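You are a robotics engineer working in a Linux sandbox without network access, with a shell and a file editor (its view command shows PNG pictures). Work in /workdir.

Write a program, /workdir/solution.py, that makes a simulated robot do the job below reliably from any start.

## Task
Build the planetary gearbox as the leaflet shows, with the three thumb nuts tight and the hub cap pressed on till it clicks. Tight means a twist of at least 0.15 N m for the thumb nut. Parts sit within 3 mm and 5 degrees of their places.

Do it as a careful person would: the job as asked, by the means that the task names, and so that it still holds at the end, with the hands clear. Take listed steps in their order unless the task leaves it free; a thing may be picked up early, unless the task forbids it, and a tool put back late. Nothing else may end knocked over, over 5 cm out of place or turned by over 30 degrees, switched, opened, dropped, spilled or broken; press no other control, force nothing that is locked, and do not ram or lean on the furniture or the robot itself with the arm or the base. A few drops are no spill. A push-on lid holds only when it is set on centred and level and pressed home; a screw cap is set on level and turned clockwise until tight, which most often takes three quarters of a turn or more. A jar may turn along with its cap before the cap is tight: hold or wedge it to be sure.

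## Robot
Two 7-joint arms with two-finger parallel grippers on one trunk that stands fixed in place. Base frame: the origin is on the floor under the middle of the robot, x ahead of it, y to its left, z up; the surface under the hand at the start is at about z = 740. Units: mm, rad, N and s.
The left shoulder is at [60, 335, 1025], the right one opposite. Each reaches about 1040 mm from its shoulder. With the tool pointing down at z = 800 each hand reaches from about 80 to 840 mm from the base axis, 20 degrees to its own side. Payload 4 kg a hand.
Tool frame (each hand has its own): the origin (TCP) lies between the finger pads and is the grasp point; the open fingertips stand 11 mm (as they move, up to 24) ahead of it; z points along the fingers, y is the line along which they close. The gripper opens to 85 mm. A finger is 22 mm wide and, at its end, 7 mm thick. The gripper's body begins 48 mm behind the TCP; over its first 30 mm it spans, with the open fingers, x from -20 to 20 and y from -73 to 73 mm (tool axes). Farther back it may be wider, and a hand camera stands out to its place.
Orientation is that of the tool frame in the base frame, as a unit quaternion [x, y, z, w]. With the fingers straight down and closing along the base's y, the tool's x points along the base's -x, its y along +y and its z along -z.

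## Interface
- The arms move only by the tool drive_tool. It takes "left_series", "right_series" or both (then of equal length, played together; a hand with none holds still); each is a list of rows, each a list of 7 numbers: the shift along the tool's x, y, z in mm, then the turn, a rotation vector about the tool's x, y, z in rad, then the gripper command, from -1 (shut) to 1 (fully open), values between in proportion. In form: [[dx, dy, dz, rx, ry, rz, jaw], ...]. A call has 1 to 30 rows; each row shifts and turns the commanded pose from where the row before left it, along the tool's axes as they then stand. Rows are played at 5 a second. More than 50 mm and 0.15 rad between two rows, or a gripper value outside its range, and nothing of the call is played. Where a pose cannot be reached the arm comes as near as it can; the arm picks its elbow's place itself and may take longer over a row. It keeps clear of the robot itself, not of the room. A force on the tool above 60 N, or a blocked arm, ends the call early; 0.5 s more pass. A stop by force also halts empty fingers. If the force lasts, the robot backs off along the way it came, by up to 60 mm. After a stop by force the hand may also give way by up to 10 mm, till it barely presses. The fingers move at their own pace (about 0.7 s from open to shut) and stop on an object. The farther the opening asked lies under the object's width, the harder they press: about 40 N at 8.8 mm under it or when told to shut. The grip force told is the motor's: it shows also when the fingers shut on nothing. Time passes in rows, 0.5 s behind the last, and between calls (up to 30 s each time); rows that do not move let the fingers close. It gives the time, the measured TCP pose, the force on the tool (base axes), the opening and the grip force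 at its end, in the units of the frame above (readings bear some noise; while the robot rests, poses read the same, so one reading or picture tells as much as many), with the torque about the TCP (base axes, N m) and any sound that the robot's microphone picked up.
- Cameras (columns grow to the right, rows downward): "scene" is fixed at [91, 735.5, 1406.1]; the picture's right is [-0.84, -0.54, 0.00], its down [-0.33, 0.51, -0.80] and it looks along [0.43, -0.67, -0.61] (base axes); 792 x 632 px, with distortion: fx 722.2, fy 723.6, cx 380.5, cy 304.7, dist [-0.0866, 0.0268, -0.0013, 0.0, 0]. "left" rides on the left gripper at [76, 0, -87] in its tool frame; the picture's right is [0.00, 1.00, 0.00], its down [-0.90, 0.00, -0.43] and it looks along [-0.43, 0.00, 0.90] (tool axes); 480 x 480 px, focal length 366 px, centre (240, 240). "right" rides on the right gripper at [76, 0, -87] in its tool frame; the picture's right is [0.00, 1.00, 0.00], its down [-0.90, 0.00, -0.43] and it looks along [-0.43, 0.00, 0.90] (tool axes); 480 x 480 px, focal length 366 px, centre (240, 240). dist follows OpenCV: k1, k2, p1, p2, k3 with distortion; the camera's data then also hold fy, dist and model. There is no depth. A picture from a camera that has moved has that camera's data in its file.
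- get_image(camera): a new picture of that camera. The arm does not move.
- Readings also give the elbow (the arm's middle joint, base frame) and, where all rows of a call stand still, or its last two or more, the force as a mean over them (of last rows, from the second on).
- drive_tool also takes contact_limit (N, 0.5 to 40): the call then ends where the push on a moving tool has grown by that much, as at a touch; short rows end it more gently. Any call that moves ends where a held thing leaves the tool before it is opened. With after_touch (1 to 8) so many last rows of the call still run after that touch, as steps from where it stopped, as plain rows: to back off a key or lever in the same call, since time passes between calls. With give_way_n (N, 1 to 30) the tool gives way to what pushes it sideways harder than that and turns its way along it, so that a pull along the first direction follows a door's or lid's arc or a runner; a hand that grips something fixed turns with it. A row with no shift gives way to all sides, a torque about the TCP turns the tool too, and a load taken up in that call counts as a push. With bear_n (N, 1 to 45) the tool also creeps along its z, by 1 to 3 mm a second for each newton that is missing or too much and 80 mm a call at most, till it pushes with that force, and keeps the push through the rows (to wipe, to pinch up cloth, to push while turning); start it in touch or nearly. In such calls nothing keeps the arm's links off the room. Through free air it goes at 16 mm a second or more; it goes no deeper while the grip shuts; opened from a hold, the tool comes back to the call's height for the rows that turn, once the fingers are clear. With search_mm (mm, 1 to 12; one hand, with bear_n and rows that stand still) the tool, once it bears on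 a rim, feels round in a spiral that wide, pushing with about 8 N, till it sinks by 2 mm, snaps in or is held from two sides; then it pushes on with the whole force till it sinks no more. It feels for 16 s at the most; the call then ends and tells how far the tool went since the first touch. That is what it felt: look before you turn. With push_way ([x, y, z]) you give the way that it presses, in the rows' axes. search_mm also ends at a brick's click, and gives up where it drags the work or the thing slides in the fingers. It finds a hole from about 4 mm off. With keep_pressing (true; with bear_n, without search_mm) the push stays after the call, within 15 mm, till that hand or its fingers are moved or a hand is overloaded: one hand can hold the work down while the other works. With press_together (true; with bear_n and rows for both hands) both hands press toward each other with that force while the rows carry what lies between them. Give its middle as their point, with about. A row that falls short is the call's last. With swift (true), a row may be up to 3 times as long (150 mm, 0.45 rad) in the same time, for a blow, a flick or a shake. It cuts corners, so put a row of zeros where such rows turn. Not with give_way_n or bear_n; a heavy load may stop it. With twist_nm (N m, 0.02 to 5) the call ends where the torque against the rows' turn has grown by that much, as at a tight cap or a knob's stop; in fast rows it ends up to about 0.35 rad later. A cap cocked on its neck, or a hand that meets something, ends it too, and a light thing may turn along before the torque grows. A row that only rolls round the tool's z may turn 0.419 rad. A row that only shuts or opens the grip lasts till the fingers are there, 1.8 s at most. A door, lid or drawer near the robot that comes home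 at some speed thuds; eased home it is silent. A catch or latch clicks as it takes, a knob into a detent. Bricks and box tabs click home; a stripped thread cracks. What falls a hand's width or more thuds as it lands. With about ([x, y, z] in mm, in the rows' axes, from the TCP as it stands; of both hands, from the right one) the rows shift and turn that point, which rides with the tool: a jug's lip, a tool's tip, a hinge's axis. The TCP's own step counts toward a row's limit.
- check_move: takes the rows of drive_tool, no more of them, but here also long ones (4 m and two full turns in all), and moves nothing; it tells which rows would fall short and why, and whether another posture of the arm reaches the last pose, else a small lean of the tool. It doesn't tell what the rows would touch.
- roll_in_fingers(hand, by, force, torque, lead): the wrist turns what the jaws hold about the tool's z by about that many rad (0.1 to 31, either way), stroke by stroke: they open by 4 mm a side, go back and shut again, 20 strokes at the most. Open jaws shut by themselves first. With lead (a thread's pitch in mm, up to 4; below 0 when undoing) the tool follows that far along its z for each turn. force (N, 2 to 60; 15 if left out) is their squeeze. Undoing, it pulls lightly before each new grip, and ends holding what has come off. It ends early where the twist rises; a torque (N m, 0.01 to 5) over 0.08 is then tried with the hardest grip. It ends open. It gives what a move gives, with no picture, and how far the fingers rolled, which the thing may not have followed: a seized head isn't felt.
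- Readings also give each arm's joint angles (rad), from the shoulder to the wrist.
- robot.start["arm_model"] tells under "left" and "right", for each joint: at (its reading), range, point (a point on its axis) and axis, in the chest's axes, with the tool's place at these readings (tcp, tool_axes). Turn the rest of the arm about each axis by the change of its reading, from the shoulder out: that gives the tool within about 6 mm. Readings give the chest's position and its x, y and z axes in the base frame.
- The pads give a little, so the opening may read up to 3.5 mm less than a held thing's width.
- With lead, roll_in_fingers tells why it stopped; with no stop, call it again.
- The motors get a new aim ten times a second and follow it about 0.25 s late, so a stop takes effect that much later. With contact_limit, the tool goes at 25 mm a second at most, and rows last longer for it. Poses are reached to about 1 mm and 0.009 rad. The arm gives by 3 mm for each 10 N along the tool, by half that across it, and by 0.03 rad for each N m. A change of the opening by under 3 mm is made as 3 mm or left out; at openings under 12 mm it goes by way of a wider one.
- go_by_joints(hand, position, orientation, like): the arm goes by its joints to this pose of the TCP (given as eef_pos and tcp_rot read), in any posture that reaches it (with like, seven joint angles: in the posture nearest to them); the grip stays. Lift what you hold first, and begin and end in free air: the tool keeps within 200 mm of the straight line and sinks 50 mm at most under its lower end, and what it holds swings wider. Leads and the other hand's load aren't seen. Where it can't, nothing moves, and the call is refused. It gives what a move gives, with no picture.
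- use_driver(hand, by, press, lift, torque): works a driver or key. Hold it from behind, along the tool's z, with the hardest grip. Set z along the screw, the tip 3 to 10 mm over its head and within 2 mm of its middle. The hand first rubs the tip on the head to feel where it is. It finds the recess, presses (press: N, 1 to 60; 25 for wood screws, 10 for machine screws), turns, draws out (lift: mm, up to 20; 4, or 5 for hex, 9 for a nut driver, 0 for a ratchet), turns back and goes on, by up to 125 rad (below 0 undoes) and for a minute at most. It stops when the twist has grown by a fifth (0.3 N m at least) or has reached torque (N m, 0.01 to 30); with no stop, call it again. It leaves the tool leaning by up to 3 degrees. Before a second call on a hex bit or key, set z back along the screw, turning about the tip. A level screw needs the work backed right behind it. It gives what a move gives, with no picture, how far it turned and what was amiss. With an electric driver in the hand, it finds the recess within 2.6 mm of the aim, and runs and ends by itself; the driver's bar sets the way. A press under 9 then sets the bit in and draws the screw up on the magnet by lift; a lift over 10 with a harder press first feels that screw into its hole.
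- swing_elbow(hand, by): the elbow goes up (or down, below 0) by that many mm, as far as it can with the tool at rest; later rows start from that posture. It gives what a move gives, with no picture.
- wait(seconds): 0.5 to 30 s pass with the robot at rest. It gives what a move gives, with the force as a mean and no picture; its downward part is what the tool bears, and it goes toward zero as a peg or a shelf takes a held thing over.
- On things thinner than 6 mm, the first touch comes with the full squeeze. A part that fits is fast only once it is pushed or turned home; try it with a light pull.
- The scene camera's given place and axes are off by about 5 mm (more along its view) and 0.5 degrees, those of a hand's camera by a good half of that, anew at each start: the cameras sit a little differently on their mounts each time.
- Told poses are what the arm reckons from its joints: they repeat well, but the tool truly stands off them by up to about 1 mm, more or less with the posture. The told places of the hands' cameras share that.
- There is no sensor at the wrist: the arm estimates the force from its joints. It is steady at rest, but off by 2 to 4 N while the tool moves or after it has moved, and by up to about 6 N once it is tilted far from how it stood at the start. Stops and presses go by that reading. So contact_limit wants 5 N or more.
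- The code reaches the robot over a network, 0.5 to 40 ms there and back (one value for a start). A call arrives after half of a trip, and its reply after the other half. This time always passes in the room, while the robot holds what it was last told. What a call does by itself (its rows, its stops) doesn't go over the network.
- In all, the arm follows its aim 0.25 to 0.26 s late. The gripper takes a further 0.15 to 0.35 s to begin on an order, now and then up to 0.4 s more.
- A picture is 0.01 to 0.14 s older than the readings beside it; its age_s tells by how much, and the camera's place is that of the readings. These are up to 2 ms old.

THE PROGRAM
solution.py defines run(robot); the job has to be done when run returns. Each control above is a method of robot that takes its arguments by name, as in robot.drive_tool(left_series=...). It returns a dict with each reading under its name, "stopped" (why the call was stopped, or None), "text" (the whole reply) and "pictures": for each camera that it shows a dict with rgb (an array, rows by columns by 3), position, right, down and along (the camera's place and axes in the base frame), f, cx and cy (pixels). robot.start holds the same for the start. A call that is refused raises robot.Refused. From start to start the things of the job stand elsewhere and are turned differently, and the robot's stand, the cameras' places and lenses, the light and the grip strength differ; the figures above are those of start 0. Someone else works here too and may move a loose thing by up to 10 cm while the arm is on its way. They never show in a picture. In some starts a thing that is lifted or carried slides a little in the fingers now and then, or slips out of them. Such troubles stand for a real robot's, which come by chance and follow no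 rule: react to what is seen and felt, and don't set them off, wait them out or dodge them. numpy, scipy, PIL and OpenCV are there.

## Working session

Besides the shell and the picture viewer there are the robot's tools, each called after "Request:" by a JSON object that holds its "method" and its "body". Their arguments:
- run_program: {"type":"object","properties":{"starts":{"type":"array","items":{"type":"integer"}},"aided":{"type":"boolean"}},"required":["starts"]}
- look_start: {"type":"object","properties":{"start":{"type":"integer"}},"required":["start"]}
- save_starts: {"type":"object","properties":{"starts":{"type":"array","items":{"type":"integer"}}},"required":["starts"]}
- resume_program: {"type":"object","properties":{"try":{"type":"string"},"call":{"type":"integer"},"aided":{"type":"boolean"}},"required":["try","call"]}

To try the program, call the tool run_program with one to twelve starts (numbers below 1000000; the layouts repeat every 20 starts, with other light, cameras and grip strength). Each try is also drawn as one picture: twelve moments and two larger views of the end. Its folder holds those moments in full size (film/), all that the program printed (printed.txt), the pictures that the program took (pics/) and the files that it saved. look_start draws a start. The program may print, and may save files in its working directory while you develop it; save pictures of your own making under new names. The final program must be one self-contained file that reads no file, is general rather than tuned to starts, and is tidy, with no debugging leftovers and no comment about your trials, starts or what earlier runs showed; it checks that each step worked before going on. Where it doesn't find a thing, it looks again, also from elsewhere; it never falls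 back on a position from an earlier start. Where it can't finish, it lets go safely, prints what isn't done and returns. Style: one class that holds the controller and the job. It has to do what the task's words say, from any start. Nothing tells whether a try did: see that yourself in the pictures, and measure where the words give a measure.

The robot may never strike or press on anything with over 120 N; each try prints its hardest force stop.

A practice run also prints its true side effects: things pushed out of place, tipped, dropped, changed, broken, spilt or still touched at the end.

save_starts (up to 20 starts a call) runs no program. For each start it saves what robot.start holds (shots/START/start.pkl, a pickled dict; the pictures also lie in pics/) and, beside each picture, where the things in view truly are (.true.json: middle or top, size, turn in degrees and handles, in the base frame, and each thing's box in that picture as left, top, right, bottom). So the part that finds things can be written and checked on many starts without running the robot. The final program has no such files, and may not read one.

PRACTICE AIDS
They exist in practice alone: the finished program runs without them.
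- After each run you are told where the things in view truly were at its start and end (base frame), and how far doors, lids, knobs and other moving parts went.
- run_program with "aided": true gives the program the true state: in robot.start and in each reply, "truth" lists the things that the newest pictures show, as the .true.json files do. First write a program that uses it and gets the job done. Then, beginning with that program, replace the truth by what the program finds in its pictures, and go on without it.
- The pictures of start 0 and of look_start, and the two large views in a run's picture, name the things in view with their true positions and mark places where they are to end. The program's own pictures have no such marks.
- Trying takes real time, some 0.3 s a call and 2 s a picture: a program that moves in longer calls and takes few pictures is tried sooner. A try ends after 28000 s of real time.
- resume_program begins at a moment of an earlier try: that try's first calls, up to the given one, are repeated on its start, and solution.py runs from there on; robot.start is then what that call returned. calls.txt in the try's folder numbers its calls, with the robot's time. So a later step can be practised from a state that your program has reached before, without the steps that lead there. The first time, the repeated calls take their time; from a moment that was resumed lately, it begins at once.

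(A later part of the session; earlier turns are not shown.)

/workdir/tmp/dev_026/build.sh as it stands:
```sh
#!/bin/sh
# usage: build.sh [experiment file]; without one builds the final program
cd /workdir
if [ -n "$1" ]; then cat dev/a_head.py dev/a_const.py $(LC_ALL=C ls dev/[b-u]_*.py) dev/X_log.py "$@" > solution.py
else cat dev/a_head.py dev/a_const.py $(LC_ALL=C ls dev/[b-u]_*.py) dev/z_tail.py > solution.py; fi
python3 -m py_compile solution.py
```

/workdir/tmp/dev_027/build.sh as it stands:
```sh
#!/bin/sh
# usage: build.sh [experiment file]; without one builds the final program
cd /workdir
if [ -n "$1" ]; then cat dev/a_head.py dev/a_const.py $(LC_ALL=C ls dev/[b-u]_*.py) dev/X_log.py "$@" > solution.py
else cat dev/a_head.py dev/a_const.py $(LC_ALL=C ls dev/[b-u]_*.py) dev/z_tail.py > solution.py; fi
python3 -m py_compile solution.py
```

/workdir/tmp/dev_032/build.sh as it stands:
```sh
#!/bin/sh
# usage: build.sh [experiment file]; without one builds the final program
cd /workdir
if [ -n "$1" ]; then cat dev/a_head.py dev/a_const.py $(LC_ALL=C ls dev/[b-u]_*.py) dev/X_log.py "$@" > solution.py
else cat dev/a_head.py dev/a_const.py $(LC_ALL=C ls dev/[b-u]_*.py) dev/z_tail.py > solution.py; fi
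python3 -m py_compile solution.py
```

```bash
cd /workdir && cat dev/i_fasten.py dev/j_job.py dev/z_tail.py dev/F.py dev/S.py dev/SF.py
```

```text
    # ------------------------------------------------------------------ the nuts and the cap

    def stroke_start(self, hand, seat):
        """The wrist's turn from which it can make a whole clockwise stroke over this seat."""
        x, y, _ = self.carry(self.plate, (seat.x, seat.y, 0)) - self.shoulder(hand)
        return min(np.arctan2(y, x) + SIDE[hand] * 0.85 + STROKE / 2, 2.6)

    def insist(self, hand, poses):
        """Plays these poses, whether or not the work lets the tool follow them."""
        if self.drive(hand, poses):
            self.aim[hand] = self.tool(hand)
            raise Setback("the arm was stopped")

    def roll(self, hand, angle):
        """Turns the tool about its own axis, clockwise as seen from behind it."""
        count = int(abs(angle) / 0.41) + 1
        self.insist(hand, [self.aim[hand] @ self.spin(angle * (k + 1) / count) for k in range(count)])

    def stroke(self, hand, angle, opening=LIGHT_GRIP):
        """Shuts the fingers on the nut between them and turns it."""
        self.opening[hand] = opening
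        self.insist(hand, [self.aim[hand], self.lifted(self.aim[hand], -0.1 - THREAD_PITCH * angle / (2 * np.pi))])
        self.roll(hand, angle)

    def watch_nut(self, hand, seat, heights=(0,)):
        """Measures the nut on its pin, at about one of these heights over its seat. Returns its height and turn."""
        view, slack = self.look(hand), (0.2, 0.2, 1.5 if len(heights) > 1 else 0.2, 0.005, 0.005, 0.2)
        if not self.track_plate(view):
            raise Setback("the plate is not where it was")
        guesses = [self.plate @ self.pose((seat.x, seat.y, seat.z + z), (0, 0, turn))
                   for z in heights for turn in self.turns("nut")]
        best = self.best(self.fit("nut", guess, [view], slack, (3, 2, 1.5, 1, 1)) for guess in guesses)
        if best.support < SEEN:
            raise Setback("the nut is not seen on its pin")
        seen = np.linalg.inv(self.plate) @ best.pose
        self.built[-1] = "nut", self.pose((seat.x, seat.y, seen[2, 3]), (0, 0, self.yaw(seen)))
        return seen[2, 3], self.yaw(seen)

    def over_seat(self, hand, seat, z, width, turn):
        """The tool's pose on the seat's axis, with its fingertips at this height over the plate's underside."""
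        return self.upright(hand, self.carry(self.plate, (seat.x, seat.y, z + self.tip(width))), turn)

    def turn_nut(self, hand, seat, z, angle, opening, offset=(0, 0, 0)):
        """Takes the nut at this height by its sides, turns it, and goes back open. Returns the grip force."""
        grip = GRIPS["nut"]
        tool = self.over_seat(hand, seat, z + grip.levels[0], grip.width, self.stroke_start(hand, seat))
        if self.steer(hand, self.pose(offset) @ tool, 0.6, step=5, contact_limit=9):
            raise Setback("the fingers touch something beside the nut")
        self.stroke(hand, angle, opening)
        force = self.reading[hand + "_grasp_force"]
        self.move(hand, opening=ROUND_NUT, rest=1)
        self.roll(hand, -angle)
        return force

    def run_down(self, hand, seat):
        """Spins the nut down its thread with a light grip till that slips. Returns the nut's turn and twist there.

        A stroke is an odd number of half knurls long, so that the pictures tell whether the nut has followed.
        """
        pins, turns, offset, opening, force = [], [], np.zeros(3), LIGHT_GRIP, 0.0
        for _ in range(26):
            z, turn = self.watch_nut(hand, seat, (0, 2.5, 5, 7))
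            turns.append(turn)
            pins.append(self.carry(self.plate, (seat.x, seat.y, 0)) * (1, 1, 0))
            turned = np.abs(self.wrap(np.array(turns[-3:]) - turn, KNURL_STEP))
            if z < seat.z + 1 and len(turns) > 2 and turned.max() < KNURL_STEP / 8:
                return turn, SLIP_LEVER * force
            if len(pins) > 1:  # a stroke off the pin's axis drags the plate along
                offset = np.clip(offset - 0.4 * (pins[-1] - pins[-2]), -1.5, 1.5)
            knurls = max((z - seat.z - 0.1) / THREAD_PITCH * 2 * np.pi // KNURL_STEP, 1)
            force = self.turn_nut(hand, seat, z, min((knurls + 0.5) * KNURL_STEP, STROKE), opening, offset)
            if force < 12:
                turns, opening = [], opening - 1
        raise Setback("the nut does not go down its thread")

    def twist(self, hand, seat):
        """How tight the nut is, by how far it has gone on since the light grip slipped on it."""
        turn, twist = self.snug
        gone_on = self.wrap(turn - self.watch_nut(hand, seat)[1] - KNURL_STEP / 3, KNURL_STEP) + KNURL_STEP / 3
        return twist + NUT_STIFFNESS * gone_on

    def press_on(self, hand, tool, force):
        """Sets the shut fingertips on what lies just under this pose, and presses with the force."""
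        self.move(hand, self.lifted(self.aim[hand], max(tool[2, 3] + 6 - self.aim[hand][2, 3], 0)), step=8)
        self.move(hand, self.lifted(tool, 6), rest=1)
        self.move(hand, opening=0, rest=1)
        self.steer(hand, self.lifted(tool, 2))
        for _ in range(9):
            if self.bear(hand, tool, force, 0) < 1.5:
                break
        if self.reading[hand + "_force"][2] < 0.6 * force:
            raise Setback("the fingers find nothing to press on")

    def bear(self, hand, tool, force, angle):
        """Keeps the fingertips upright on this pose with the force, and turns them by the angle.

        Returns how much deeper the arm aims for that.
        """
        here, aim, push = self.tool(hand), self.aim[hand], self.reading[hand + "_force"][2]
        astray, inward = (here - tool)[:3, 3] * (1, 1, 0), (self.shoulder(hand) - tool[:3, 3]) * (1, 1, 0)
        if np.linalg.norm(astray) > 6 or here[2, 3] < tool[2, 3] - 6:
            raise Setback("the fingers do not stay on the part")
        depth = min((0.2 if angle else 0.55) * (force - push), 8, ARM_GIVE - np.linalg.norm((here - aim)[:3, 3]))
        shift = depth * (0.19 * inward / np.linalg.norm(inward) - UP)
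        shift -= astray * max(1 - 1.2 / (np.linalg.norm(astray) + 1e-9), 0)
        lean = 0.6 * np.cross(here[:3, 2], tool[:3, 2]) * (push > 10)
        axes = self.pose(turn=aim[:3, :3])
        self.insist(hand, [self.pose(aim[:3, 3] + shift * s, lean * s) @ axes @ self.spin(angle * s) for s in (0.5, 1, 1)])
        return depth

    def ease_off(self, hand, tool):
        """Takes the push away and lifts the fingertips over this pose."""
        self.move(hand, self.upright(hand, tool[:3, 3] + 8 * UP, self.wrist_turn(hand, self.aim[hand])[2]), step=9, rest=1)

    def wring(self, hand, seat, turn):
        """Twists the nut under the pressed fingertips, which hold more twist than a weak grip does."""
        tool = self.over_seat(hand, seat, seat.z + self.models["nut"].height, 0, turn)
        self.press_on(hand, tool, NUT_PRESS)
        for _ in range(4):
            self.bear(hand, tool, NUT_PRESS, np.radians(15))
            if self.beside(self.tool(hand)[:3, 3], tool[:3, 3]) > 4.5:
                break
        self.ease_off(hand, tool)
        self.move(hand, opening=ROUND_NUT, rest=1)

    def screw_down(self, seat):
        """Runs the nut down, and tightens it with the hardest grip and, if that is too weak, under a push."""
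        hand = self.nearer_hand(self.carry(self.plate, (seat.x, seat.y, HOVER + 30)))
        start = self.stroke_start(hand, seat)
        if not self.reach(hand, self.over_seat(hand, seat, HOVER + 8, ROUND_NUT, start), opening=ROUND_NUT):
            raise Setback("the nut is out of reach")
        self.snug = self.snug or self.run_down(hand, seat)
        for back in (None, None, 1.57, 0, 0.8, 2.3):
            missing = WELL_TIGHT - self.twist(hand, seat)
            if missing < 0:
                return
            if back is None:
                self.turn_nut(hand, seat, seat.z, 1.5 * missing / NUT_STIFFNESS + 0.1, 0)
            else:
                self.wring(hand, seat, start - back)
        if self.twist(hand, seat) < TIGHT:
            raise Setback("the nut is not tight")

    def snap_cap(self, seat):
        hand = self.nearer_hand(self.carry(self.plate, (0, 0, seat.z + 50)))
        tool = self.over_seat(hand, seat, seat.z + self.models["cap"].height + 1, 0, 0)
        if not self.reach(hand, self.lifted(tool, 15), opening=0):
            raise Setback("the cap is out of reach")
        self.press_on(hand, tool, CAP_PRESS)
        self.ease_off(hand, tool)
        if not self.clicked:
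            raise Setback("the cap has not clicked")

    # ------------------------------------------------------------------ the job

    def look_round(self):
        """Finds the plate, learns on it how each camera sits, and maps the table."""
        for hand in SIDE:
            self.set_posture(hand)
        self.find_plate()
        close, wide = {}, {}
        for hand in (self.working, OTHER[self.working]):
            close[hand], wide[hand] = self.calibrate(hand), self.overview(hand)
        wood, seen = self.wood_map([view for hand in SIDE for view in close[hand] + wide[hand]])
        self.chart_table(wood, seen)
        self.sightings = self.note_sightings(wide["left"]) + self.note_sightings(wide["right"])
        self.boards = [self.find_board(hand, wide[hand]).pose for hand in SIDE]
        self.chart_ground(wood)
        for hand in SIDE:
            self.survey(wide[hand])

    def free_hand(self):
        """Lifts the working hand clear, and sets down on the table what it holds. Returns where, or None."""
        hand, place = self.working, None
        try:
            if not self.held and 5 < self.width(hand) < 77:
                self.move(hand, opening=self.width(hand) + 8, rest=1)
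            self.move(hand, self.lifted(self.aim[hand], max(self.rise(hand, self.aim[hand]), 0)), step=6)
            if self.held:
                name = self.held.name
                goal, _ = self.set_down(hand, name, self.held.pose)
                self.put_down(hand, goal)
                place = self.middle_of(name, goal)
        except Setback as setback:
            print(setback)
            self.let_go(hand, self.width(hand) + 10)
        return place

    def bring(self, part, seat):
        """Brings the part to its seat, or first to a better place. Returns where to look for it if it is not seated."""
        try:
            plan = self.choose_plan(part, seat)
            if not self.pick(plan.part, plan.hold):
                return self.middle_of(part.name, part.pose)
            if plan.seats:
                self.insert(plan.hold.hand, seat)
            else:
                self.put_down(plan.hold.hand, plan.goal)
            return self.middle_of(part.name, plan.goal)
        except Setback as setback:
            print(setback)
            below = self.tool(self.working)[:3, 3] * (1, 1, 0) + BOARD_TOP * UP
            place = self.free_hand()
            return below if place is None else place

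    def install(self, seat):
        """Finds a part for this seat and fits it."""
        count, earlier = len(self.built), self.gearbox_views(seat.name)
        part = self.locate(seat.name)
        self.bad_grasps = []
        for _ in range(TRIES):
            place = self.bring(part, seat)
            part = self.review(seat)
            if len(self.built) > count:
                return
            part = (self.find_fallen(seat.name, earlier) or part or self.inspect(seat.name, place, 70)
                    or self.locate(seat.name))
        raise Unfinished(f"a {seat.name} could not be fitted")

    def fasten(self, seat):
        """Tightens a nut or presses the cap home. Returns whether that is done and the part is still seen there."""
        count, fast = len(self.built), True
        try:
            (self.screw_down if seat.name == "nut" else self.snap_cap)(seat)
        except Setback as setback:
            print(setback)
            self.free_hand()
            fast = False
        self.built.pop()
        self.review(seat)
        return fast and len(self.built) == count

    def do_step(self, number):
        """Does one step of the leaflet. Returns whether its part is fast where it has to be."""
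        seat = LEAFLET[number]
        for _ in range(3):
            if len(self.built) == number:
                self.snug, self.clicked = None, False
                self.install(seat)
            if seat.name not in ("nut", "cap") or self.fasten(seat):
                return True
        if len(self.built) == number:
            raise Unfinished(f"a {seat.name} does not stay in its place")
        return False

    def withdraw(self):
        """Lets go of everything and takes both hands back to where they began."""
        self.free_hand()
        for hand in (self.working, OTHER[self.working]):
            self.travel(hand, self.upright(hand, self.robot.start[hand + "_eef_pos"]), opening=85)

    def build(self):
        """Works through the leaflet, and ends with the hands clear."""
        undone = []
        try:
            self.look_round()
            for number, seat in enumerate(LEAFLET):
                if not self.do_step(number):
                    undone.append(f"a {seat.name} is not known to be fast")
        except Exception as trouble:  # whatever it is, the hands still have to let go and withdraw
            print(trouble)
        undone += [f"a {seat.name} is not fitted" for seat in LEAFLET[len(self.built):]]
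        print("Not done: " + "; ".join(undone) if undone else "The gearbox is built.")
        self.withdraw()


def run(robot):
    GearboxBuilder(robot).build()


def run(robot):
    g = Dev(robot)
    try:
        g.build()
    except Exception as e:
        tr('!! CRASH', traceback.format_exc()); print('CRASH', repr(e)[:200])
    finally:
        g.keep('end')
        g.save()


class Stress(Dev):
    """drops parts on their way on purpose"""
    def setup(self, first, seed, p=0.75, most=1, near=0.15):
        self.rng, self.first, self.p, self.most, self.near, self.drops = np.random.default_rng(seed), first, p, most, near, {}

    def insert(self, hand, seat):
        k, rng = len(self.built), self.rng
        if k >= self.first and self.drops.get(k, 0) < self.most and rng.random() < self.p:
            self.drops[k] = self.drops.get(k, 0) + 1
            target, _ = self.placing(hand, seat, self.held.pose)
            end = self.over(target, max(HOVER, seat.entry + 10))
            start = self.lifted(self.aim[hand], max(self.rise(hand, self.aim[hand]), 0))
            way = (start - end)[:3, 3] * (1, 1, 0); far = np.linalg.norm(way); way /= far
            if rng.random() < self.near and seat.name not in ('spacer', 'nut', 'cap'):
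                at = self.pose(way * rng.uniform(3, 75) + np.r_[rng.normal(0, 6, 2), 0]) @ end
                self.reach(hand, at); go, step = 12, 4
            else:
                poses = [start] + self.path(hand, start, end, 5)
                at = poses[int(rng.uniform(0, max(1 - 130 / far, 0)) * (len(poses) - 1))]
                self.travel(hand, at, step=30, rest=1); go, step = 75, 25
            tr('  DROP', seat.name, go, (self.tool(hand) @ self.held.pose)[:3, 3], (np.linalg.inv(self.plate) @ self.tool(hand) @ self.held.pose)[:3, 3])
            self.move(hand, self.pose(-way * go) @ self.aim[hand], opening=self.held.width + 9, step=step, rest=1)
        return super().insert(hand, seat)

    def twist(self, hand, seat):
        return 1.0


def run(robot):
    g = Stress(robot)
    import os, re
    seed = int(abs(robot.start['left_eef_pos'][0] * 10 + robot.start['right_eef_pos'][1] * 100))
    tr('cwd', os.getcwd(), seed)
    g.setup((0, 0, 4, 9)[seed % 4], seed)
    try:
        g.build()
    except Exception as e:
        tr('!! CRASH', traceback.format_exc()); print('CRASH', repr(e)[:200])
    finally:
        g.keep('end')
        g.save()
```

```bash
cd /workdir && sh dev/build.sh dev/F.py && echo ok
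```

```text
ok
```

Request:
{"method": "run_program", "body": {"starts": [9,16,18,19,21,23,33,37]}}

```text
start 9: the program ran to its end; ended at 1290 s after 953 calls; force stops 0; side effects: none; picture: runs/036_start9/film.png
truly, at the start (base frame, mm): gearbox plate middle [574.0, 107.0, 766.0], turned 82.0 degrees; ball bearing middle [405.0, 440.0, 758.0], turned -90.0 degrees; ball bearing middle [405.0, 380.0, 758.0], turned -90.0 degrees; ball bearing middle [405.0, 320.0, 758.0], turned -90.0 degrees; ball bearing middle [405.0, 260.0, 758.0], turned -90.0 degrees; planet gear middle [459.0, 479.0, 756.0], turned 85.0 degrees; gear spacer middle [370.0, 384.0, 758.0], turned 147.0 degrees; planet gear middle [475.0, 350.0, 756.0], turned -79.0 degrees; gear spacer middle [550.0, 320.0, 758.0], turned -134.0 degrees; planet gear middle [433.0, 49.0, 747.0], turned -94.0 degrees; gear spacer middle [369.0, 351.0, 758.0], turned -163.0 degrees; sun gear middle [625.0, 385.0, 761.0], turned 77.0 degrees; ring gear middle [510.0, -84.0, 756.0], turned 72.0 degrees; spider plate middle [598.0, -257.0, 758.0], turned -70.0 degrees; hand wheel middle [349.0, -347.0, 763.0], turned 84.0 degrees; thumb nut middle [366.0, -62.0, 756.0], turned -134.0 degrees
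truly, at the end (base frame, mm): gearbox plate middle [568.0, 106.0, 766.0], turned 80.0 degrees; planet gear middle [533.0, 113.0, 757.0], turned 167.0 degrees; planet gear middle [581.0, 72.0, 757.0], turned -43.0 degrees; planet gear middle [592.0, 133.0, 757.0], turned -135.0 degrees; sun gear middle [569.0, 107.0, 762.0], turned 68.0 degrees; ring gear middle [569.0, 106.0, 757.0], turned 4.0 degrees; spider plate middle [571.0, 97.0, 779.0], turned -160.0 degrees; hand wheel middle [569.0, 107.0, 787.0], turned 127.0 degrees; thumb nut middle [592.0, 134.0, 790.0], turned -41.0 degrees; thumb nut middle [533.0, 113.0, 790.0], turned -15.0 degrees; thumb nut middle [581.0, 72.0, 790.0], turned -5.0 degrees; hub cap middle [569.0, 107.0, 814.0], turned -77.0 degrees; parts board middle [510.0, -180.0, 756.0], turned -90.0 degrees; parts board middle [509.0, 350.0, 750.0], turned -90.0 degrees; leaflet middle [810.0, 78.0, 873.0], turned -80.0 degrees
The gearbox is built.

start 16: the program ran to its end; ended at 1451 s after 1063 calls; force stops 0; side effects: none; picture: runs/036_start16/film.png
truly, at the start (base frame, mm): gearbox plate middle [567.0, 85.0, 766.0], turned 66.0 degrees; ball bearing middle [405.0, 440.0, 758.0], turned -90.0 degrees; ball bearing middle [405.0, 380.0, 758.0], turned -90.0 degrees; ball bearing middle [405.0, 320.0, 758.0], turned -90.0 degrees; ball bearing middle [405.0, 260.0, 758.0], turned -90.0 degrees; planet gear middle [593.0, 448.0, 756.0], turned -108.0 degrees; gear spacer middle [392.0, 473.0, 758.0], turned -157.0 degrees; planet gear middle [475.0, 350.0, 756.0], turned -79.0 degrees; gear spacer middle [524.0, 340.0, 758.0], turned -134.0 degrees; planet gear middle [515.0, 253.0, 756.0], turned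 60.0 degrees; gear spacer middle [570.0, 299.0, 758.0], turned -96.0 degrees; sun gear middle [671.0, 410.0, 757.0], turned -179.0 degrees; ring gear middle [516.0, -111.0, 756.0], turned -92.0 degrees; spider plate middle [598.0, -257.0, 758.0], turned -70.0 degrees; hand wheel middle [352.0, -339.0, 763.0], turned 71.0 degrees; thumb nut middle [373.0, -122.0, 756.0], turned -104.0 degrees
truly, at the end (base frame, mm): gearbox plate middle [560.0, 87.0, 766.0], turned 63.0 degrees; planet gear middle [562.0, 51.0, 757.0], turned -97.0 degrees; planet gear middle [590.0, 107.0, 757.0], turned 146.0 degrees; gear spacer middle [528.0, 103.0, 766.0], turned -41.0 degrees; planet gear middle [528.0, 103.0, 757.0], turned 148.0 degrees; gear spacer middle [590.0, 107.0, 766.0], turned -123.0 degrees; sun gear middle [561.0, 87.0, 762.0], turned -155.0 degrees; ring gear middle [560.0, 87.0, 757.0], turned -64.0 degrees; spider plate middle [568.0, 92.0, 779.0], turned -57.0 degrees; hand wheel middle [561.0, 87.0, 787.0], turned 79.0 degrees; thumb nut middle [562.0, 51.0, 790.0], turned -82.0 degrees; thumb nut middle [591.0, 106.0, 790.0], turned 77.0 degrees; thumb nut middle [528.0, 103.0, 790.0], turned 59.0 degrees; hub cap middle [560.0, 87.0, 815.0], turned 147.0 degrees; parts board middle [511.0, -180.0, 756.0], turned -90.0 degrees; parts board middle [510.0, 350.0, 750.0], turned -90.0 degrees
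The gearbox is built.

start 18: the program ran to its end; ended at 1343 s after 1006 calls; force stops 0; side effects: none; picture: runs/036_start18/film.png
truly, at the start (base frame, mm): gearbox plate middle [532.0, -5.0, 766.0], turned -90.0 degrees; ball bearing middle [355.0, 340.0, 758.0], turned -90.0 degrees; ball bearing middle [355.0, 280.0, 758.0], turned -90.0 degrees; ball bearing middle [355.0, 220.0, 758.0], turned -90.0 degrees; ball bearing middle [355.0, 160.0, 758.0], turned -90.0 degrees; planet gear middle [575.0, 366.0, 756.0], turned -159.0 degrees; gear spacer middle [476.0, 299.0, 758.0], turned 19.0 degrees; planet gear middle [433.0, 239.0, 756.0], turned -35.0 degrees; gear spacer middle [492.0, 216.0, 758.0], turned 16.0 degrees; planet gear middle [465.0, 116.0, 756.0], turned 86.0 degrees; gear spacer middle [306.0, 163.0, 749.0], turned -46.0 degrees; sun gear middle [381.0, 408.0, 752.0], turned 160.0 degrees; ring gear middle [485.0, -182.0, 756.0], turned 12.0 degrees; spider plate middle [549.0, -357.0, 758.0], turned -70.0 degrees; hand wheel middle [288.0, -446.0, 763.0], turned 55.0 degrees; thumb nut middle [308.0, -242.0, 751.0], turned 138.0 degrees
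truly, at the end (base frame, mm): gearbox plate middle [533.0, -9.0, 766.0], turned -93.0 degrees; planet gear middle [569.0, -11.0, 757.0], turned -76.0 degrees; gear spacer middle [513.0, -39.0, 766.0], turned -17.0 degrees; planet gear middle [513.0, -39.0, 757.0], turned -73.0 degrees; gear spacer middle [517.0, 23.0, 766.0], turned 43.0 degrees; planet gear middle [517.0, 23.0, 757.0], turned 106.0 degrees; gear spacer middle [568.0, -11.0, 766.0], turned -138.0 degrees; sun gear middle [533.0, -8.0, 762.0], turned 141.0 degrees; ring gear middle [533.0, -9.0, 757.0], turned -52.0 degrees; spider plate middle [541.0, -10.0, 779.0], turned -93.0 degrees; hand wheel middle [533.0, -8.0, 787.0], turned 79.0 degrees; thumb nut middle [513.0, -39.0, 790.0], turned -53.0 degrees; thumb nut middle [569.0, -11.0, 790.0], turned 64.0 degrees; thumb nut middle [516.0, 23.0, 790.0], turned -79.0 degrees; hub cap middle [533.0, -8.0, 814.0], turned -51.0 degrees; parts board middle [460.0, 250.0, 750.0], turned -90.0 degrees
The gearbox is built.

start 19: the program ran to its end; ended at 1285 s after 934 calls; force stops 0; side effects: none; picture: runs/036_start19/film.png
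truly, at the start (base frame, mm): gearbox plate middle [577.0, 41.0, 766.0], turned -95.0 degrees; ball bearing middle [455.0, 390.0, 758.0], turned -90.0 degrees; ball bearing middle [455.0, 330.0, 758.0], turned -90.0 degrees; ball bearing middle [455.0, 270.0, 758.0], turned -90.0 degrees; ball bearing middle [455.0, 210.0, 758.0], turned -90.0 degrees; planet gear middle [635.0, 366.0, 756.0], turned -2.0 degrees; gear spacer middle [570.0, 321.0, 758.0], turned 0.0 degrees; planet gear middle [627.0, 196.0, 756.0], turned -31.0 degrees; gear spacer middle [422.0, 285.0, 758.0], turned 9.0 degrees; planet gear middle [515.0, 170.0, 756.0], turned -2.0 degrees; gear spacer middle [440.0, 176.0, 758.0], turned 99.0 degrees; sun gear middle [557.0, 456.0, 757.0], turned -175.0 degrees; ring gear middle [602.0, -148.0, 756.0], turned 116.0 degrees; spider plate middle [648.0, -307.0, 758.0], turned -70.0 degrees; hand wheel middle [550.0, -394.0, 763.0], turned 158.0 degrees; thumb nut middle [427.0, -106.0, 756.0], turned -89.0 degrees
truly, at the end (base frame, mm): gearbox plate middle [575.0, 39.0, 766.0], turned -98.0 degrees; planet gear middle [611.0, 34.0, 757.0], turned 59.0 degrees; gear spacer middle [611.0, 34.0, 766.0], turned 20.0 degrees; planet gear middle [553.0, 11.0, 757.0], turned -91.0 degrees; gear spacer middle [562.0, 72.0, 766.0], turned -30.0 degrees; planet gear middle [562.0, 73.0, 757.0], turned -1.0 degrees; gear spacer middle [553.0, 11.0, 766.0], turned 88.0 degrees; sun gear middle [575.0, 40.0, 762.0], turned 179.0 degrees; ring gear middle [575.0, 40.0, 757.0], turned 49.0 degrees; spider plate middle [584.0, 38.0, 779.0], turned -98.0 degrees; hand wheel middle [576.0, 40.0, 787.0], turned 178.0 degrees; thumb nut middle [553.0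, 11.0, 790.0], turned -35.0 degrees; thumb nut middle [562.0, 73.0, 790.0], turned -19.0 degrees; thumb nut middle [611.0, 34.0, 790.0], turned -37.0 degrees; hub cap middle [576.0, 40.0, 814.0], turned -33.0 degrees; parts board middle [560.0, -230.0, 756.0], turned -90.0 degrees
The gearbox is built.

start 21: the program ran to its end; ended at 1405 s after 1014 calls; force stops 0; side effects: none; picture: runs/036_start21/film.png
truly, at the start (base frame, mm): gearbox plate middle [607.0, 94.0, 766.0], turned -86.0 degrees; ball bearing middle [455.0, 440.0, 758.0], turned -90.0 degrees; ball bearing middle [455.0, 380.0, 758.0], turned -90.0 degrees; ball bearing middle [455.0, 320.0, 758.0], turned -90.0 degrees; ball bearing middle [455.0, 260.0, 758.0], turned -90.0 degrees; planet gear middle [509.0, 420.0, 756.0], turned 163.0 degrees; gear spacer middle [550.0, 482.0, 758.0], turned 54.0 degrees; planet gear middle [571.0, 298.0, 756.0], turned 117.0 degrees; gear spacer middle [600.0, 237.0, 758.0], turned 12.0 degrees; planet gear middle [516.0, 226.0, 756.0], turned -170.0 degrees; gear spacer middle [621.0, 305.0, 758.0], turned 151.0 degrees; sun gear middle [667.0, 368.0, 761.0], turned 21.0 degrees; ring gear middle [605.0, -93.0, 756.0], turned -177.0 degrees; spider plate middle [648.0, -257.0, 758.0], turned -70.0 degrees; hand wheel middle [494.0, -335.0, 761.0], turned -163.0 degrees; thumb nut middle [501.0, -79.0, 756.0], turned 28.0 degrees
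truly, at the end (base frame, mm): gearbox plate middle [606.0, 98.0, 766.0], turned -88.0 degrees; planet gear middle [590.0, 66.0, 757.0], turned 96.0 degrees; gear spacer middle [642.0, 100.0, 766.0], turned 146.0 degrees; planet gear middle [642.0, 99.0, 757.0], turned 127.0 degrees; gear spacer middle [589.0, 66.0, 766.0], turned -17.0 degrees; planet gear middle [587.0, 128.0, 757.0], turned -143.0 degrees; gear spacer middle [587.0, 128.0, 766.0], turned -145.0 degrees; sun gear middle [607.0, 98.0, 762.0], turned 13.0 degrees; ring gear middle [606.0, 98.0, 757.0], turned -121.0 degrees; spider plate middle [601.0, 106.0, 779.0], turned 32.0 degrees; hand wheel middle [607.0, 98.0, 787.0], turned -110.0 degrees; thumb nut middle [587.0, 128.0, 790.0], turned 153.0 degrees; thumb nut middle [589.0, 66.0, 790.0], turned 12.0 degrees; thumb nut middle [642.0, 99.0, 790.0], turned -13.0 degrees; hub cap middle [607.0, 98.0, 815.0], turned 168.0 degrees; parts board middle [560.0, -180.0, 756.0], turned -90.0 degrees
The gearbox is built.

start 23: the program ran to its end; ended at 1260 s after 918 calls; force stops 0; side effects: none; picture: runs/036_start23/film.png
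truly, at the start (base frame, mm): gearbox plate middle [647.0, -23.0, 766.0], turned -83.0 degrees; ball bearing middle [436.0, 334.0, 758.0], turned -91.0 degrees; ball bearing middle [434.0, 274.0, 758.0], turned -91.0 degrees; ball bearing middle [433.0, 214.0, 758.0], turned -91.0 degrees; ball bearing middle [432.0, 154.0, 758.0], turned -91.0 degrees; planet gear middle [491.0, 336.0, 756.0], turned 75.0 degrees; gear spacer middle [687.0, 389.0, 747.0], turned 169.0 degrees; planet gear middle [529.0, 251.0, 756.0], turned 165.0 degrees; gear spacer middle [474.0, 237.0, 758.0], turned -6.0 degrees; planet gear middle [474.0, -7.0, 747.0], turned 18.0 degrees; gear spacer middle [608.0, 157.0, 758.0], turned -70.0 degrees; sun gear middle [611.0, 301.0, 761.0], turned 17.0 degrees; ring gear middle [575.0, -219.0, 756.0], turned -86.0 degrees; spider plate middle [663.0, -351.0, 758.0], turned -70.0 degrees; hand wheel middle [539.0, -359.0, 772.0], turned -90.0 degrees; thumb nut middle [439.0, -144.0, 756.0], turned 5.0 degrees
truly, at the end (base frame, mm): gearbox plate middle [644.0, -27.0, 766.0], turned -83.0 degrees; planet gear middle [679.0, -23.0, 757.0], turned 10.0 degrees; gear spacer middle [630.0, -60.0, 766.0], turned -180.0 degrees; planet gear middle [630.0, -59.0, 757.0], turned 71.0 degrees; gear spacer middle [680.0, -23.0, 766.0], turned -61.0 degrees; planet gear middle [622.0, 2.0, 757.0], turned 41.0 degrees; gear spacer middle [622.0, 2.0, 766.0], turned -64.0 degrees; sun gear middle [644.0, -26.0, 762.0], turned 18.0 degrees; ring gear middle [644.0, -27.0, 757.0], turned -147.0 degrees; spider plate middle [652.0, -26.0, 779.0], turned -83.0 degrees; hand wheel middle [644.0, -26.0, 787.0], turned -96.0 degrees; thumb nut middle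 [622.0, 2.0, 790.0], turned 79.0 degrees; thumb nut middle [679.0, -23.0, 790.0], turned 45.0 degrees; thumb nut middle [629.0, -60.0, 790.0], turned -14.0 degrees; hub cap middle [644.0, -26.0, 814.0], turned -32.0 degrees; parts board middle [539.0, 243.0, 750.0], turned -91.0 degrees
The gearbox is built.

start 33: the program ran to its end; ended at 1569 s after 1088 calls; force stops 0; side effects: none; picture: runs/036_start33/film.png
truly, at the start (base frame, mm): gearbox plate middle [435.0, 45.0, 766.0], turned -83.0 degrees; ball bearing middle [305.0, 390.0, 758.0], turned -90.0 degrees; ball bearing middle [305.0, 330.0, 758.0], turned -90.0 degrees; ball bearing middle [305.0, 270.0, 758.0], turned -90.0 degrees; ball bearing middle [305.0, 210.0, 758.0], turned -90.0 degrees; planet gear middle [332.0, 447.0, 753.0], turned -144.0 degrees; gear spacer middle [355.0, 338.0, 758.0], turned -14.0 degrees; planet gear middle [259.0, 290.0, 754.0], turned 179.0 degrees; gear spacer middle [478.0, 180.0, 758.0], turned -5.0 degrees; planet gear middle [375.0, 220.0, 756.0], turned -68.0 degrees; gear spacer middle [338.0, 275.0, 758.0], turned 177.0 degrees; sun gear middle [537.0, 421.0, 761.0], turned 0.0 degrees; ring gear middle [421.0, -148.0, 756.0], turned -85.0 degrees; spider plate middle [511.0, -279.0, 758.0], turned -69.0 degrees; hand wheel middle [392.0, -260.0, 772.0], turned 9.0 degrees; thumb nut middle [256.0, -129.0, 747.0], turned -136.0 degrees
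truly, at the end (base frame, mm): gearbox plate middle [431.0, 46.0, 766.0], turned -87.0 degrees; planet gear middle [411.0, 75.0, 757.0], turned -148.0 degrees; gear spacer middle [414.0, 13.0, 766.0], turned -49.0 degrees; planet gear middle [467.0, 48.0, 757.0], turned -32.0 degrees; planet gear middle [415.0, 13.0, 757.0], turned -120.0 degrees; sun gear middle [431.0, 46.0, 762.0], turned 23.0 degrees; ring gear middle [430.0, 45.0, 757.0], turned -92.0 degrees; spider plate middle [439.0, 46.0, 779.0], turned -87.0 degrees; hand wheel middle [431.0, 46.0, 787.0], turned 83.0 degrees; thumb nut middle [411.0, 76.0, 790.0], turned -85.0 degrees; thumb nut middle [414.0, 13.0, 790.0], turned 170.0 degrees; thumb nut middle [467.0, 47.0, 790.0], turned -32.0 degrees; hub cap middle [431.0, 46.0, 814.0], turned 70.0 degrees; parts board middle [410.0, 300.0, 750.0], turned -90.0 degrees; leaflet middle [698.0, 98.0, 873.0], turned -89.0 degrees; parts board middle [422.0, -203.0, 756.0], turned -89.0 degrees
The gearbox is built.

start 37: the program ran to its end; ended at 1372 s after 1024 calls; force stops 0; side effects: none; picture: runs/036_start37/film.png
truly, at the start (base frame, mm): gearbox plate middle [480.0, -104.0, 766.0], turned -9.0 degrees; ball bearing middle [355.0, 240.0, 758.0], turned -90.0 degrees; ball bearing middle [355.0, 180.0, 758.0], turned -90.0 degrees; ball bearing middle [355.0, 120.0, 758.0], turned -90.0 degrees; ball bearing middle [355.0, 60.0, 758.0], turned -90.0 degrees; planet gear middle [582.0, 276.0, 756.0], turned 121.0 degrees; gear spacer middle [423.0, 295.0, 749.0], turned 96.0 degrees; planet gear middle [508.0, 43.0, 756.0], turned 95.0 degrees; gear spacer middle [353.0, 19.0, 758.0], turned 137.0 degrees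; planet gear middle [430.0, 34.0, 756.0], turned -27.0 degrees; gear spacer middle [608.0, 3.0, 747.0], turned 13.0 degrees; sun gear middle [574.0, 163.0, 761.0], turned 29.0 degrees; ring gear middle [510.0, -295.0, 756.0], turned -108.0 degrees; spider plate middle [549.0, -457.0, 758.0], turned -70.0 degrees; hand wheel middle [298.0, -525.0, 763.0], turned 62.0 degrees; thumb nut middle [363.0, -268.0, 756.0], turned -52.0 degrees
truly, at the end (base frame, mm): gearbox plate middle [479.0, -107.0, 766.0], turned -11.0 degrees; planet gear middle [507.0, -131.0, 757.0], turned 174.0 degrees; gear spacer middle [445.0, -119.0, 766.0], turned 24.0 degrees; planet gear middle [486.0, -72.0, 757.0], turned 83.0 degrees; gear spacer middle [486.0, -72.0, 766.0], turned 126.0 degrees; planet gear middle [445.0, -119.0, 757.0], turned -95.0 degrees; gear spacer middle [507.0, -131.0, 766.0], turned 111.0 degrees; sun gear middle [479.0, -107.0, 762.0], turned 28.0 degrees; ring gear middle [479.0, -107.0, 757.0], turned -95.0 degrees; spider plate middle [486.0, -113.0, 779.0], turned -131.0 degrees; hand wheel middle [479.0, -107.0, 787.0], turned 87.0 degrees; thumb nut middle [486.0, -72.0, 790.0], turned 78.0 degrees; thumb nut middle [445.0, -119.0, 790.0], turned 16.0 degrees; thumb nut middle [506.0, -131.0, 790.0], turned -2.0 degrees; hub cap middle [479.0, -107.0, 814.0], turned 165.0 degrees; parts board middle [460.0, -380.0, 756.0], turned -90.0 degrees
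The gearbox is built.
```

```bash
cd /workdir; for d in runs/036_start*; do echo; echo "#### $d"; grep -E "run_down|twist|hard|!!|#[0-9]" $d/trace.txt | awk '/run_down/{printf "\n %s %s |",$2,$4;next} /twist/{printf " %s",$2;next} /hard/{printf " (h%s)",$2;next} {printf "\n%s",substr($0,1,150)}'; done
```

```text
#### runs/036_start16

 right 18.6 | 0.100 (h32.5) 0.181 (h33.1) 0.180 0.180 0.179 0.182 0.176
 right 18.2 | 0.098 (h32.7) 0.193
 left 18.2 | 0.095 (h32.4) 0.143 (h32.8) 0.151 0.165 0.170 0.176 0.174
    #1043 HEARD snap
!! The gearbox is built.
#### runs/036_start18

 right 16.2 | 0.109 (h28.5) 0.206
 right 16.0 | 0.115 (h28.7) 0.154 (h28.6) 0.168 0.209
 right 16.0 | 0.081 (h28.7) 0.096 (h28.8) 0.125 0.180 0.166 0.172 0.173
    #996 HEARD snap
!! The gearbox is built.
#### runs/036_start19

 right 19.0 | 0.102 (h33.6) 0.198
 right 19.4 | 0.107 (h33.1) 0.177 (h33.7) 0.183 0.243
 right 19.4 | 0.101 (h33.7) 0.195
    #924 HEARD snap
!! The gearbox is built.
#### runs/036_start21

 left 18.8 | 0.104 (h19.8) 0.103 (h19.7) 0.117 0.223
 left 19.0 | 0.098 (h19.7) 0.094 (h19.9) 0.106 0.224
 left 19.2 | 0.104 (h19.2) 0.101 (h19.5) 0.109 0.244
    #993 HEARD snap
!! The gearbox is built.
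#### runs/036_start23

 right 19.2 | 0.097 (h41.6) 0.215
 right 19.1 | 0.107 (h40.9) 0.174 (h42.1) 0.182 0.230
 right 19.6 | 0.106 (h42.3) 0.210
    #909 HEARD snap
!! The gearbox is built.
#### runs/036_start33

 right 17.1 | 0.089 (h38.5) 0.214
 left 18.8 | 0.101 (h39.2) 0.218
 right 19.1 | 0.106 (h39.1) 0.181 (h38.7) 0.211
    #1079 HEARD snap
!! The gearbox is built.
#### runs/036_start37

 right 19.1 | 0.114 (h42.3) 0.181 (h42.5) 0.187 0.181 0.182 0.167 0.183
 right 18.3 | 0.110 (h42.5) 0.201
 right 16.8 | 0.091 (h42.6) 0.200
    #1016 HEARD snap
!! The gearbox is built.
#### runs/036_start9

 right 20.7 | 0.116 (h20.9) 0.113 (h20.3) 0.132 0.224
 right 20.1 | 0.112 (h20.8) 0.110 (h20.3) 0.108 0.214
 left 20.7 | 0.107 (h20.9) 0.104 (h21.2) 0.104 0.196
    #943 HEARD snap
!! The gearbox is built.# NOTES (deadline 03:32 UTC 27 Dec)
```

```bash
cd /workdir && cat dev/X_log.py; ls runs/036_start9; cat runs/036_start9/printed.txt | head
```

```text
import pickle, time, traceback, functools
np.set_printoptions(suppress=True, linewidth=200, precision=2)
TR = open('trace.txt', 'w')


def tr(*a):
    print(*a, file=TR, flush=True)


def ps(P):
    return f"{P[:3, 3]} r{np.degrees(Rotation.from_matrix(P[:3, :3]).as_rotvec()).round(1)}"


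class Tap:
    def __init__(s, robot):
        s.r, s.n, s.start, s.Refused, s.calls = robot, 0, dict(robot.start), robot.Refused, []

    def __getattr__(s, name):
        def f(**kw):
            out = getattr(s.r, name)(**kw)
            s.n += 1
            if name != 'get_image':
                h = kw.get('hand') or ('left' if 'left_series' in kw else 'right')
                s.calls.append((s.n, name, kw, {k: v for k, v in out.items() if k != 'pictures'}))
                o = {k: v for k, v in kw.items() if not k.endswith('series') and k != 'hand'}
                if out.get('heard'): tr(f"    #{s.n} HEARD {out['heard']}")
                if name != 'check_move' and out.get('stopped') and 'as much as was asked' not in out['stopped']:
                    tr(f"    #{s.n} t{out['t']:.0f} {name} {o} pos{np.array(out[h + '_eef_pos'])} F{np.array(out[h + '_force'])} w{out[h + '_width']} stop={str(out['stopped'])[:int(s.__dict__.get('chars', 110))]}")
            return out
        return f


class Dev(GearboxBuilder):
    def __init__(self, robot):
        super().__init__(Tap(robot))
        self.log, self.tag, self.states, self.t0 = [], '', {}, time.time()

    def make_view(self, hand, picture, tool, width):
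        v = super().make_view(hand, picture, tool, width)
        import sys
        f, names = sys._getframe(2), []
        while f and len(names) < 3:
            names.append(f.f_code.co_name); f = f.f_back
        self.log.append(dict(hand=hand, rgb=cv2.imencode('.png', picture['rgb'])[1], f=picture['f'], cx=picture['cx'], cy=picture['cy'], tool=tool, width=width,
                             tag=(self.tag, *names), t=self.reading['t'], plate=self.plate, built=list(self.built), held=self.held and dict(vars(self.held)), call=self.robot.n))
        return v

    def keep(self, key):
        import zlib
        self.states[key] = (self.robot.n, zlib.compress(pickle.dumps({k: v for k, v in vars(self).items() if k not in ('robot', 'models', 'log', 'states', 'reading', 't0', 'rng')}), 1))
        tr(f"== {key} call {self.robot.n} t{self.reading['t']:.0f} real {time.time() - self.t0:.0f}")

    def restore(self, run, key):
        import zlib
        n, st = pickle.load(open(f'/workdir/runs/{run}/log.pkl', 'rb'))['states'][key]
        vars(self).update(pickle.loads(zlib.decompress(st) if st[0] == 0x78 else st)); self.robot.n = n
        self.reading = self.robot.r.wait(seconds=0.5); self.robot.n += 1

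    def save(self):
        pickle.dump(dict(log=self.log, mount=self.mount, wood=self.wood, plate=self.plate, boards=self.boards, states=self.states, calls=self.robot.calls), open('log.pkl', 'wb'))

    def v(self):
        return f'v{len(self.log) - 1}'

    def install(self, seat):
        self.tag = seat.name
        self.keep(len(self.built)); tr(seat.name)
        return super().install(seat)

    def fasten(self, seat):
        self.keep(f'f{len(self.built) - 1}')
        return super().fasten(seat)

    def survey(self, views):
        super().survey(views); tr('  survey', views[0].hand, self.v(), len(self.sightings))

    def find_plate(self):
        super().find_plate(); tr('  find_plate', self.v(), ps(self.plate))

    def inspect(self, name, place, *a):
        p = super().inspect(name, place, *a)
        tr('  inspect', self.v(), place.round(), p and f'{p.pose[:3, 3]} tilt {np.degrees(self.tilt(p.pose)):.0f} s{p.support:.2f}')
        return p

    def find_fallen(self, name, earlier):
        t = time.time(); p = super().find_fallen(name, earlier)
        tr('  fallen', self.v(), p and f'{(np.linalg.inv(self.plate) @ p.pose)[:3, 3]} tilt {np.degrees(self.tilt(p.pose)):.0f} s{p.support:.2f}', f'{time.time() - t:.0f}s')
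        return p

    def within_reach(self, hand, *goals):
        r = super().within_reach(hand, *goals)
        if not r: tr('  short', hand, self.robot.calls[-1][3]['text'][22:150])
        return r

    def choose_plan(self, part, seat):
        t = time.time(); p = super().choose_plan(part, seat); hold = p.hold; W = p.part.pose @ hold.tool
        tr(f'  plan {hold.hand} {"seats" if p.seats else "SHIFT"} cost {p.cost:.1f}/{hold.cost:.1f} open {hold.opening} turn {np.degrees(self.wrist_turn(hold.hand, W)).round()} in tool {np.linalg.inv(hold.tool)[:3, 3]}',
           '' if p.seats else f'to {ps(p.goal)} turn {np.degrees(self.wrist_turn(hold.hand, p.goal @ hold.tool)).round()} {time.time() - t:.0f}s')
        return p

    def pick(self, part, hold):
        ok = super().pick(part, hold)
        tr('  pick', self.v(), ok, 'w', self.width(hold.hand), 'grip', self.reading[hold.hand + '_grasp_force'])
        return ok

    def measure_held(self, view):
        a = self.held.pose
        r = super().measure_held(view); b = self.held.pose
        d, w = b[:3, 3] - a[:3, 3], np.degrees(self.rotvec(b @ np.linalg.inv(a)))
        tr('  held', self.v(), 'shift', d, 'turn', w.round(1), f's{r.support:.2f}', 'SLID' if np.abs(d).max() > 1 or abs(w[1]) > 2 else '')
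        return r

    def track_plate(self, view, *o):
        a = self.plate
        r = super().track_plate(view, *o); d, w = self.plate[:3, 3] - a[:3, 3], np.degrees(self.rotvec(self.plate @ np.linalg.inv(a)))
        if not r or np.abs(d).max() > 1.2 or abs(w[2]) > .7: tr('  plate', self.v(), d, w, r)
        return r

    def off(self, hand, target):
        T = self.tool(hand)
        return (T[:3, :3].T @ (T @ self.held.pose - self.plate @ target)[:3, 3])[:2]

    def lower(self, hand, seat, target):
        o = self.off(hand, target)
        super().lower(hand, seat, target)
        tr(f'  lower gap {self.gap(hand, target):.1f}', o, self.off(hand, target), 'turn', np.degrees(self.wrist_turn(hand, self.tool(hand))).round())

    def wriggle(self, hand, seat, target):
        super().wriggle(hand, seat, target)
        if seat.name in WRIGGLES: tr(f'  wriggle gap {self.gap(hand, target):.1f}')

    def review(self, seat):
        n = len(self.built); fits = []; orig = self.fit
        def fit(name, *a, **k):
            f = orig(name, *a, **k)
            if name == seat.name and a[2][2] == 2: fits.append(f)
            return f
        self.fit = fit
        try: r = super().review(seat)
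        finally: del self.fit
        b = max(fits, key=lambda f: f.support)
        tr('  review', self.v(), 'SEATED' if len(self.built) > n else 'STUCK' if r else 'ABSENT', (np.linalg.inv(self.plate) @ b.pose)[:3, 3] - (seat.x, seat.y, seat.z), f'tilt {np.degrees(self.tilt(b.pose)):.1f} s{b.support:.2f}', [round(float(np.degrees(self.yaw(p)) % 30)) for n, p in self.built if n in ('sun', 'planet')])
        return r

    def watch_nut(self, hand, *args):
        z, a = super().watch_nut(hand, *args)
        self.nuts = getattr(self, 'nuts', '') + f' {z:.1f}/{np.degrees(a) % 30:.1f}'
        return z, a

    def twist(self, hand, seat):
        q = super().twist(hand, seat); tr(f'  twist {q:.3f}', self.v(), self.nuts.split()[-1], 'plate', self.plate[:2, 3], f'{np.degrees(self.yaw(self.plate)):.1f}')
        return q

    def turn_nut(self, hand, seat, z, angle, opening, *a):
        f = super().turn_nut(hand, seat, z, angle, opening, *a)
        if not opening: tr(f'  hard {f} by {np.degrees(angle):.0f}')
        return f

    def run_down(self, hand, seat):
        p = self.plate; self.nuts = ''
        try: q = super().run_down(hand, seat)
        finally: tr('   ', self.nuts)
        tr(f'  run_down {hand} force {q[1] / SLIP_LEVER:.1f} plate moved', (self.plate - p)[:2, 3], f'{np.degrees(self.yaw(self.plate) - self.yaw(p)):.1f}')
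        return q

    def press_on(self, hand, tool, force):
        super().press_on(hand, tool, force); tr('  pressed', self.reading[hand + '_force'], 'Q', self.reading[hand + '_ft_torque'][2], (self.tool(hand) - tool)[:3, 3], (self.aim[hand] - tool)[:3, 3])


def print(*a, file=None, flush=False):
    import builtins
    if file is not None or not str(a[0]).startswith('the '): builtins.print(*[str(x)[:60] if file is None else x for x in a], file=file, flush=flush)
    if file is None: builtins.print('!!', *a, file=TR, flush=True)
calls.txt
film
film.png
log.pkl
pics
printed.txt
solution.py
trace.txt
The gearbox is built.
```

```bash
cd /workdir && cp -r dev tmp/dev_036 && sh dev/build.sh dev/S.py dev/SF.py && echo ok
```

```text
ok
```

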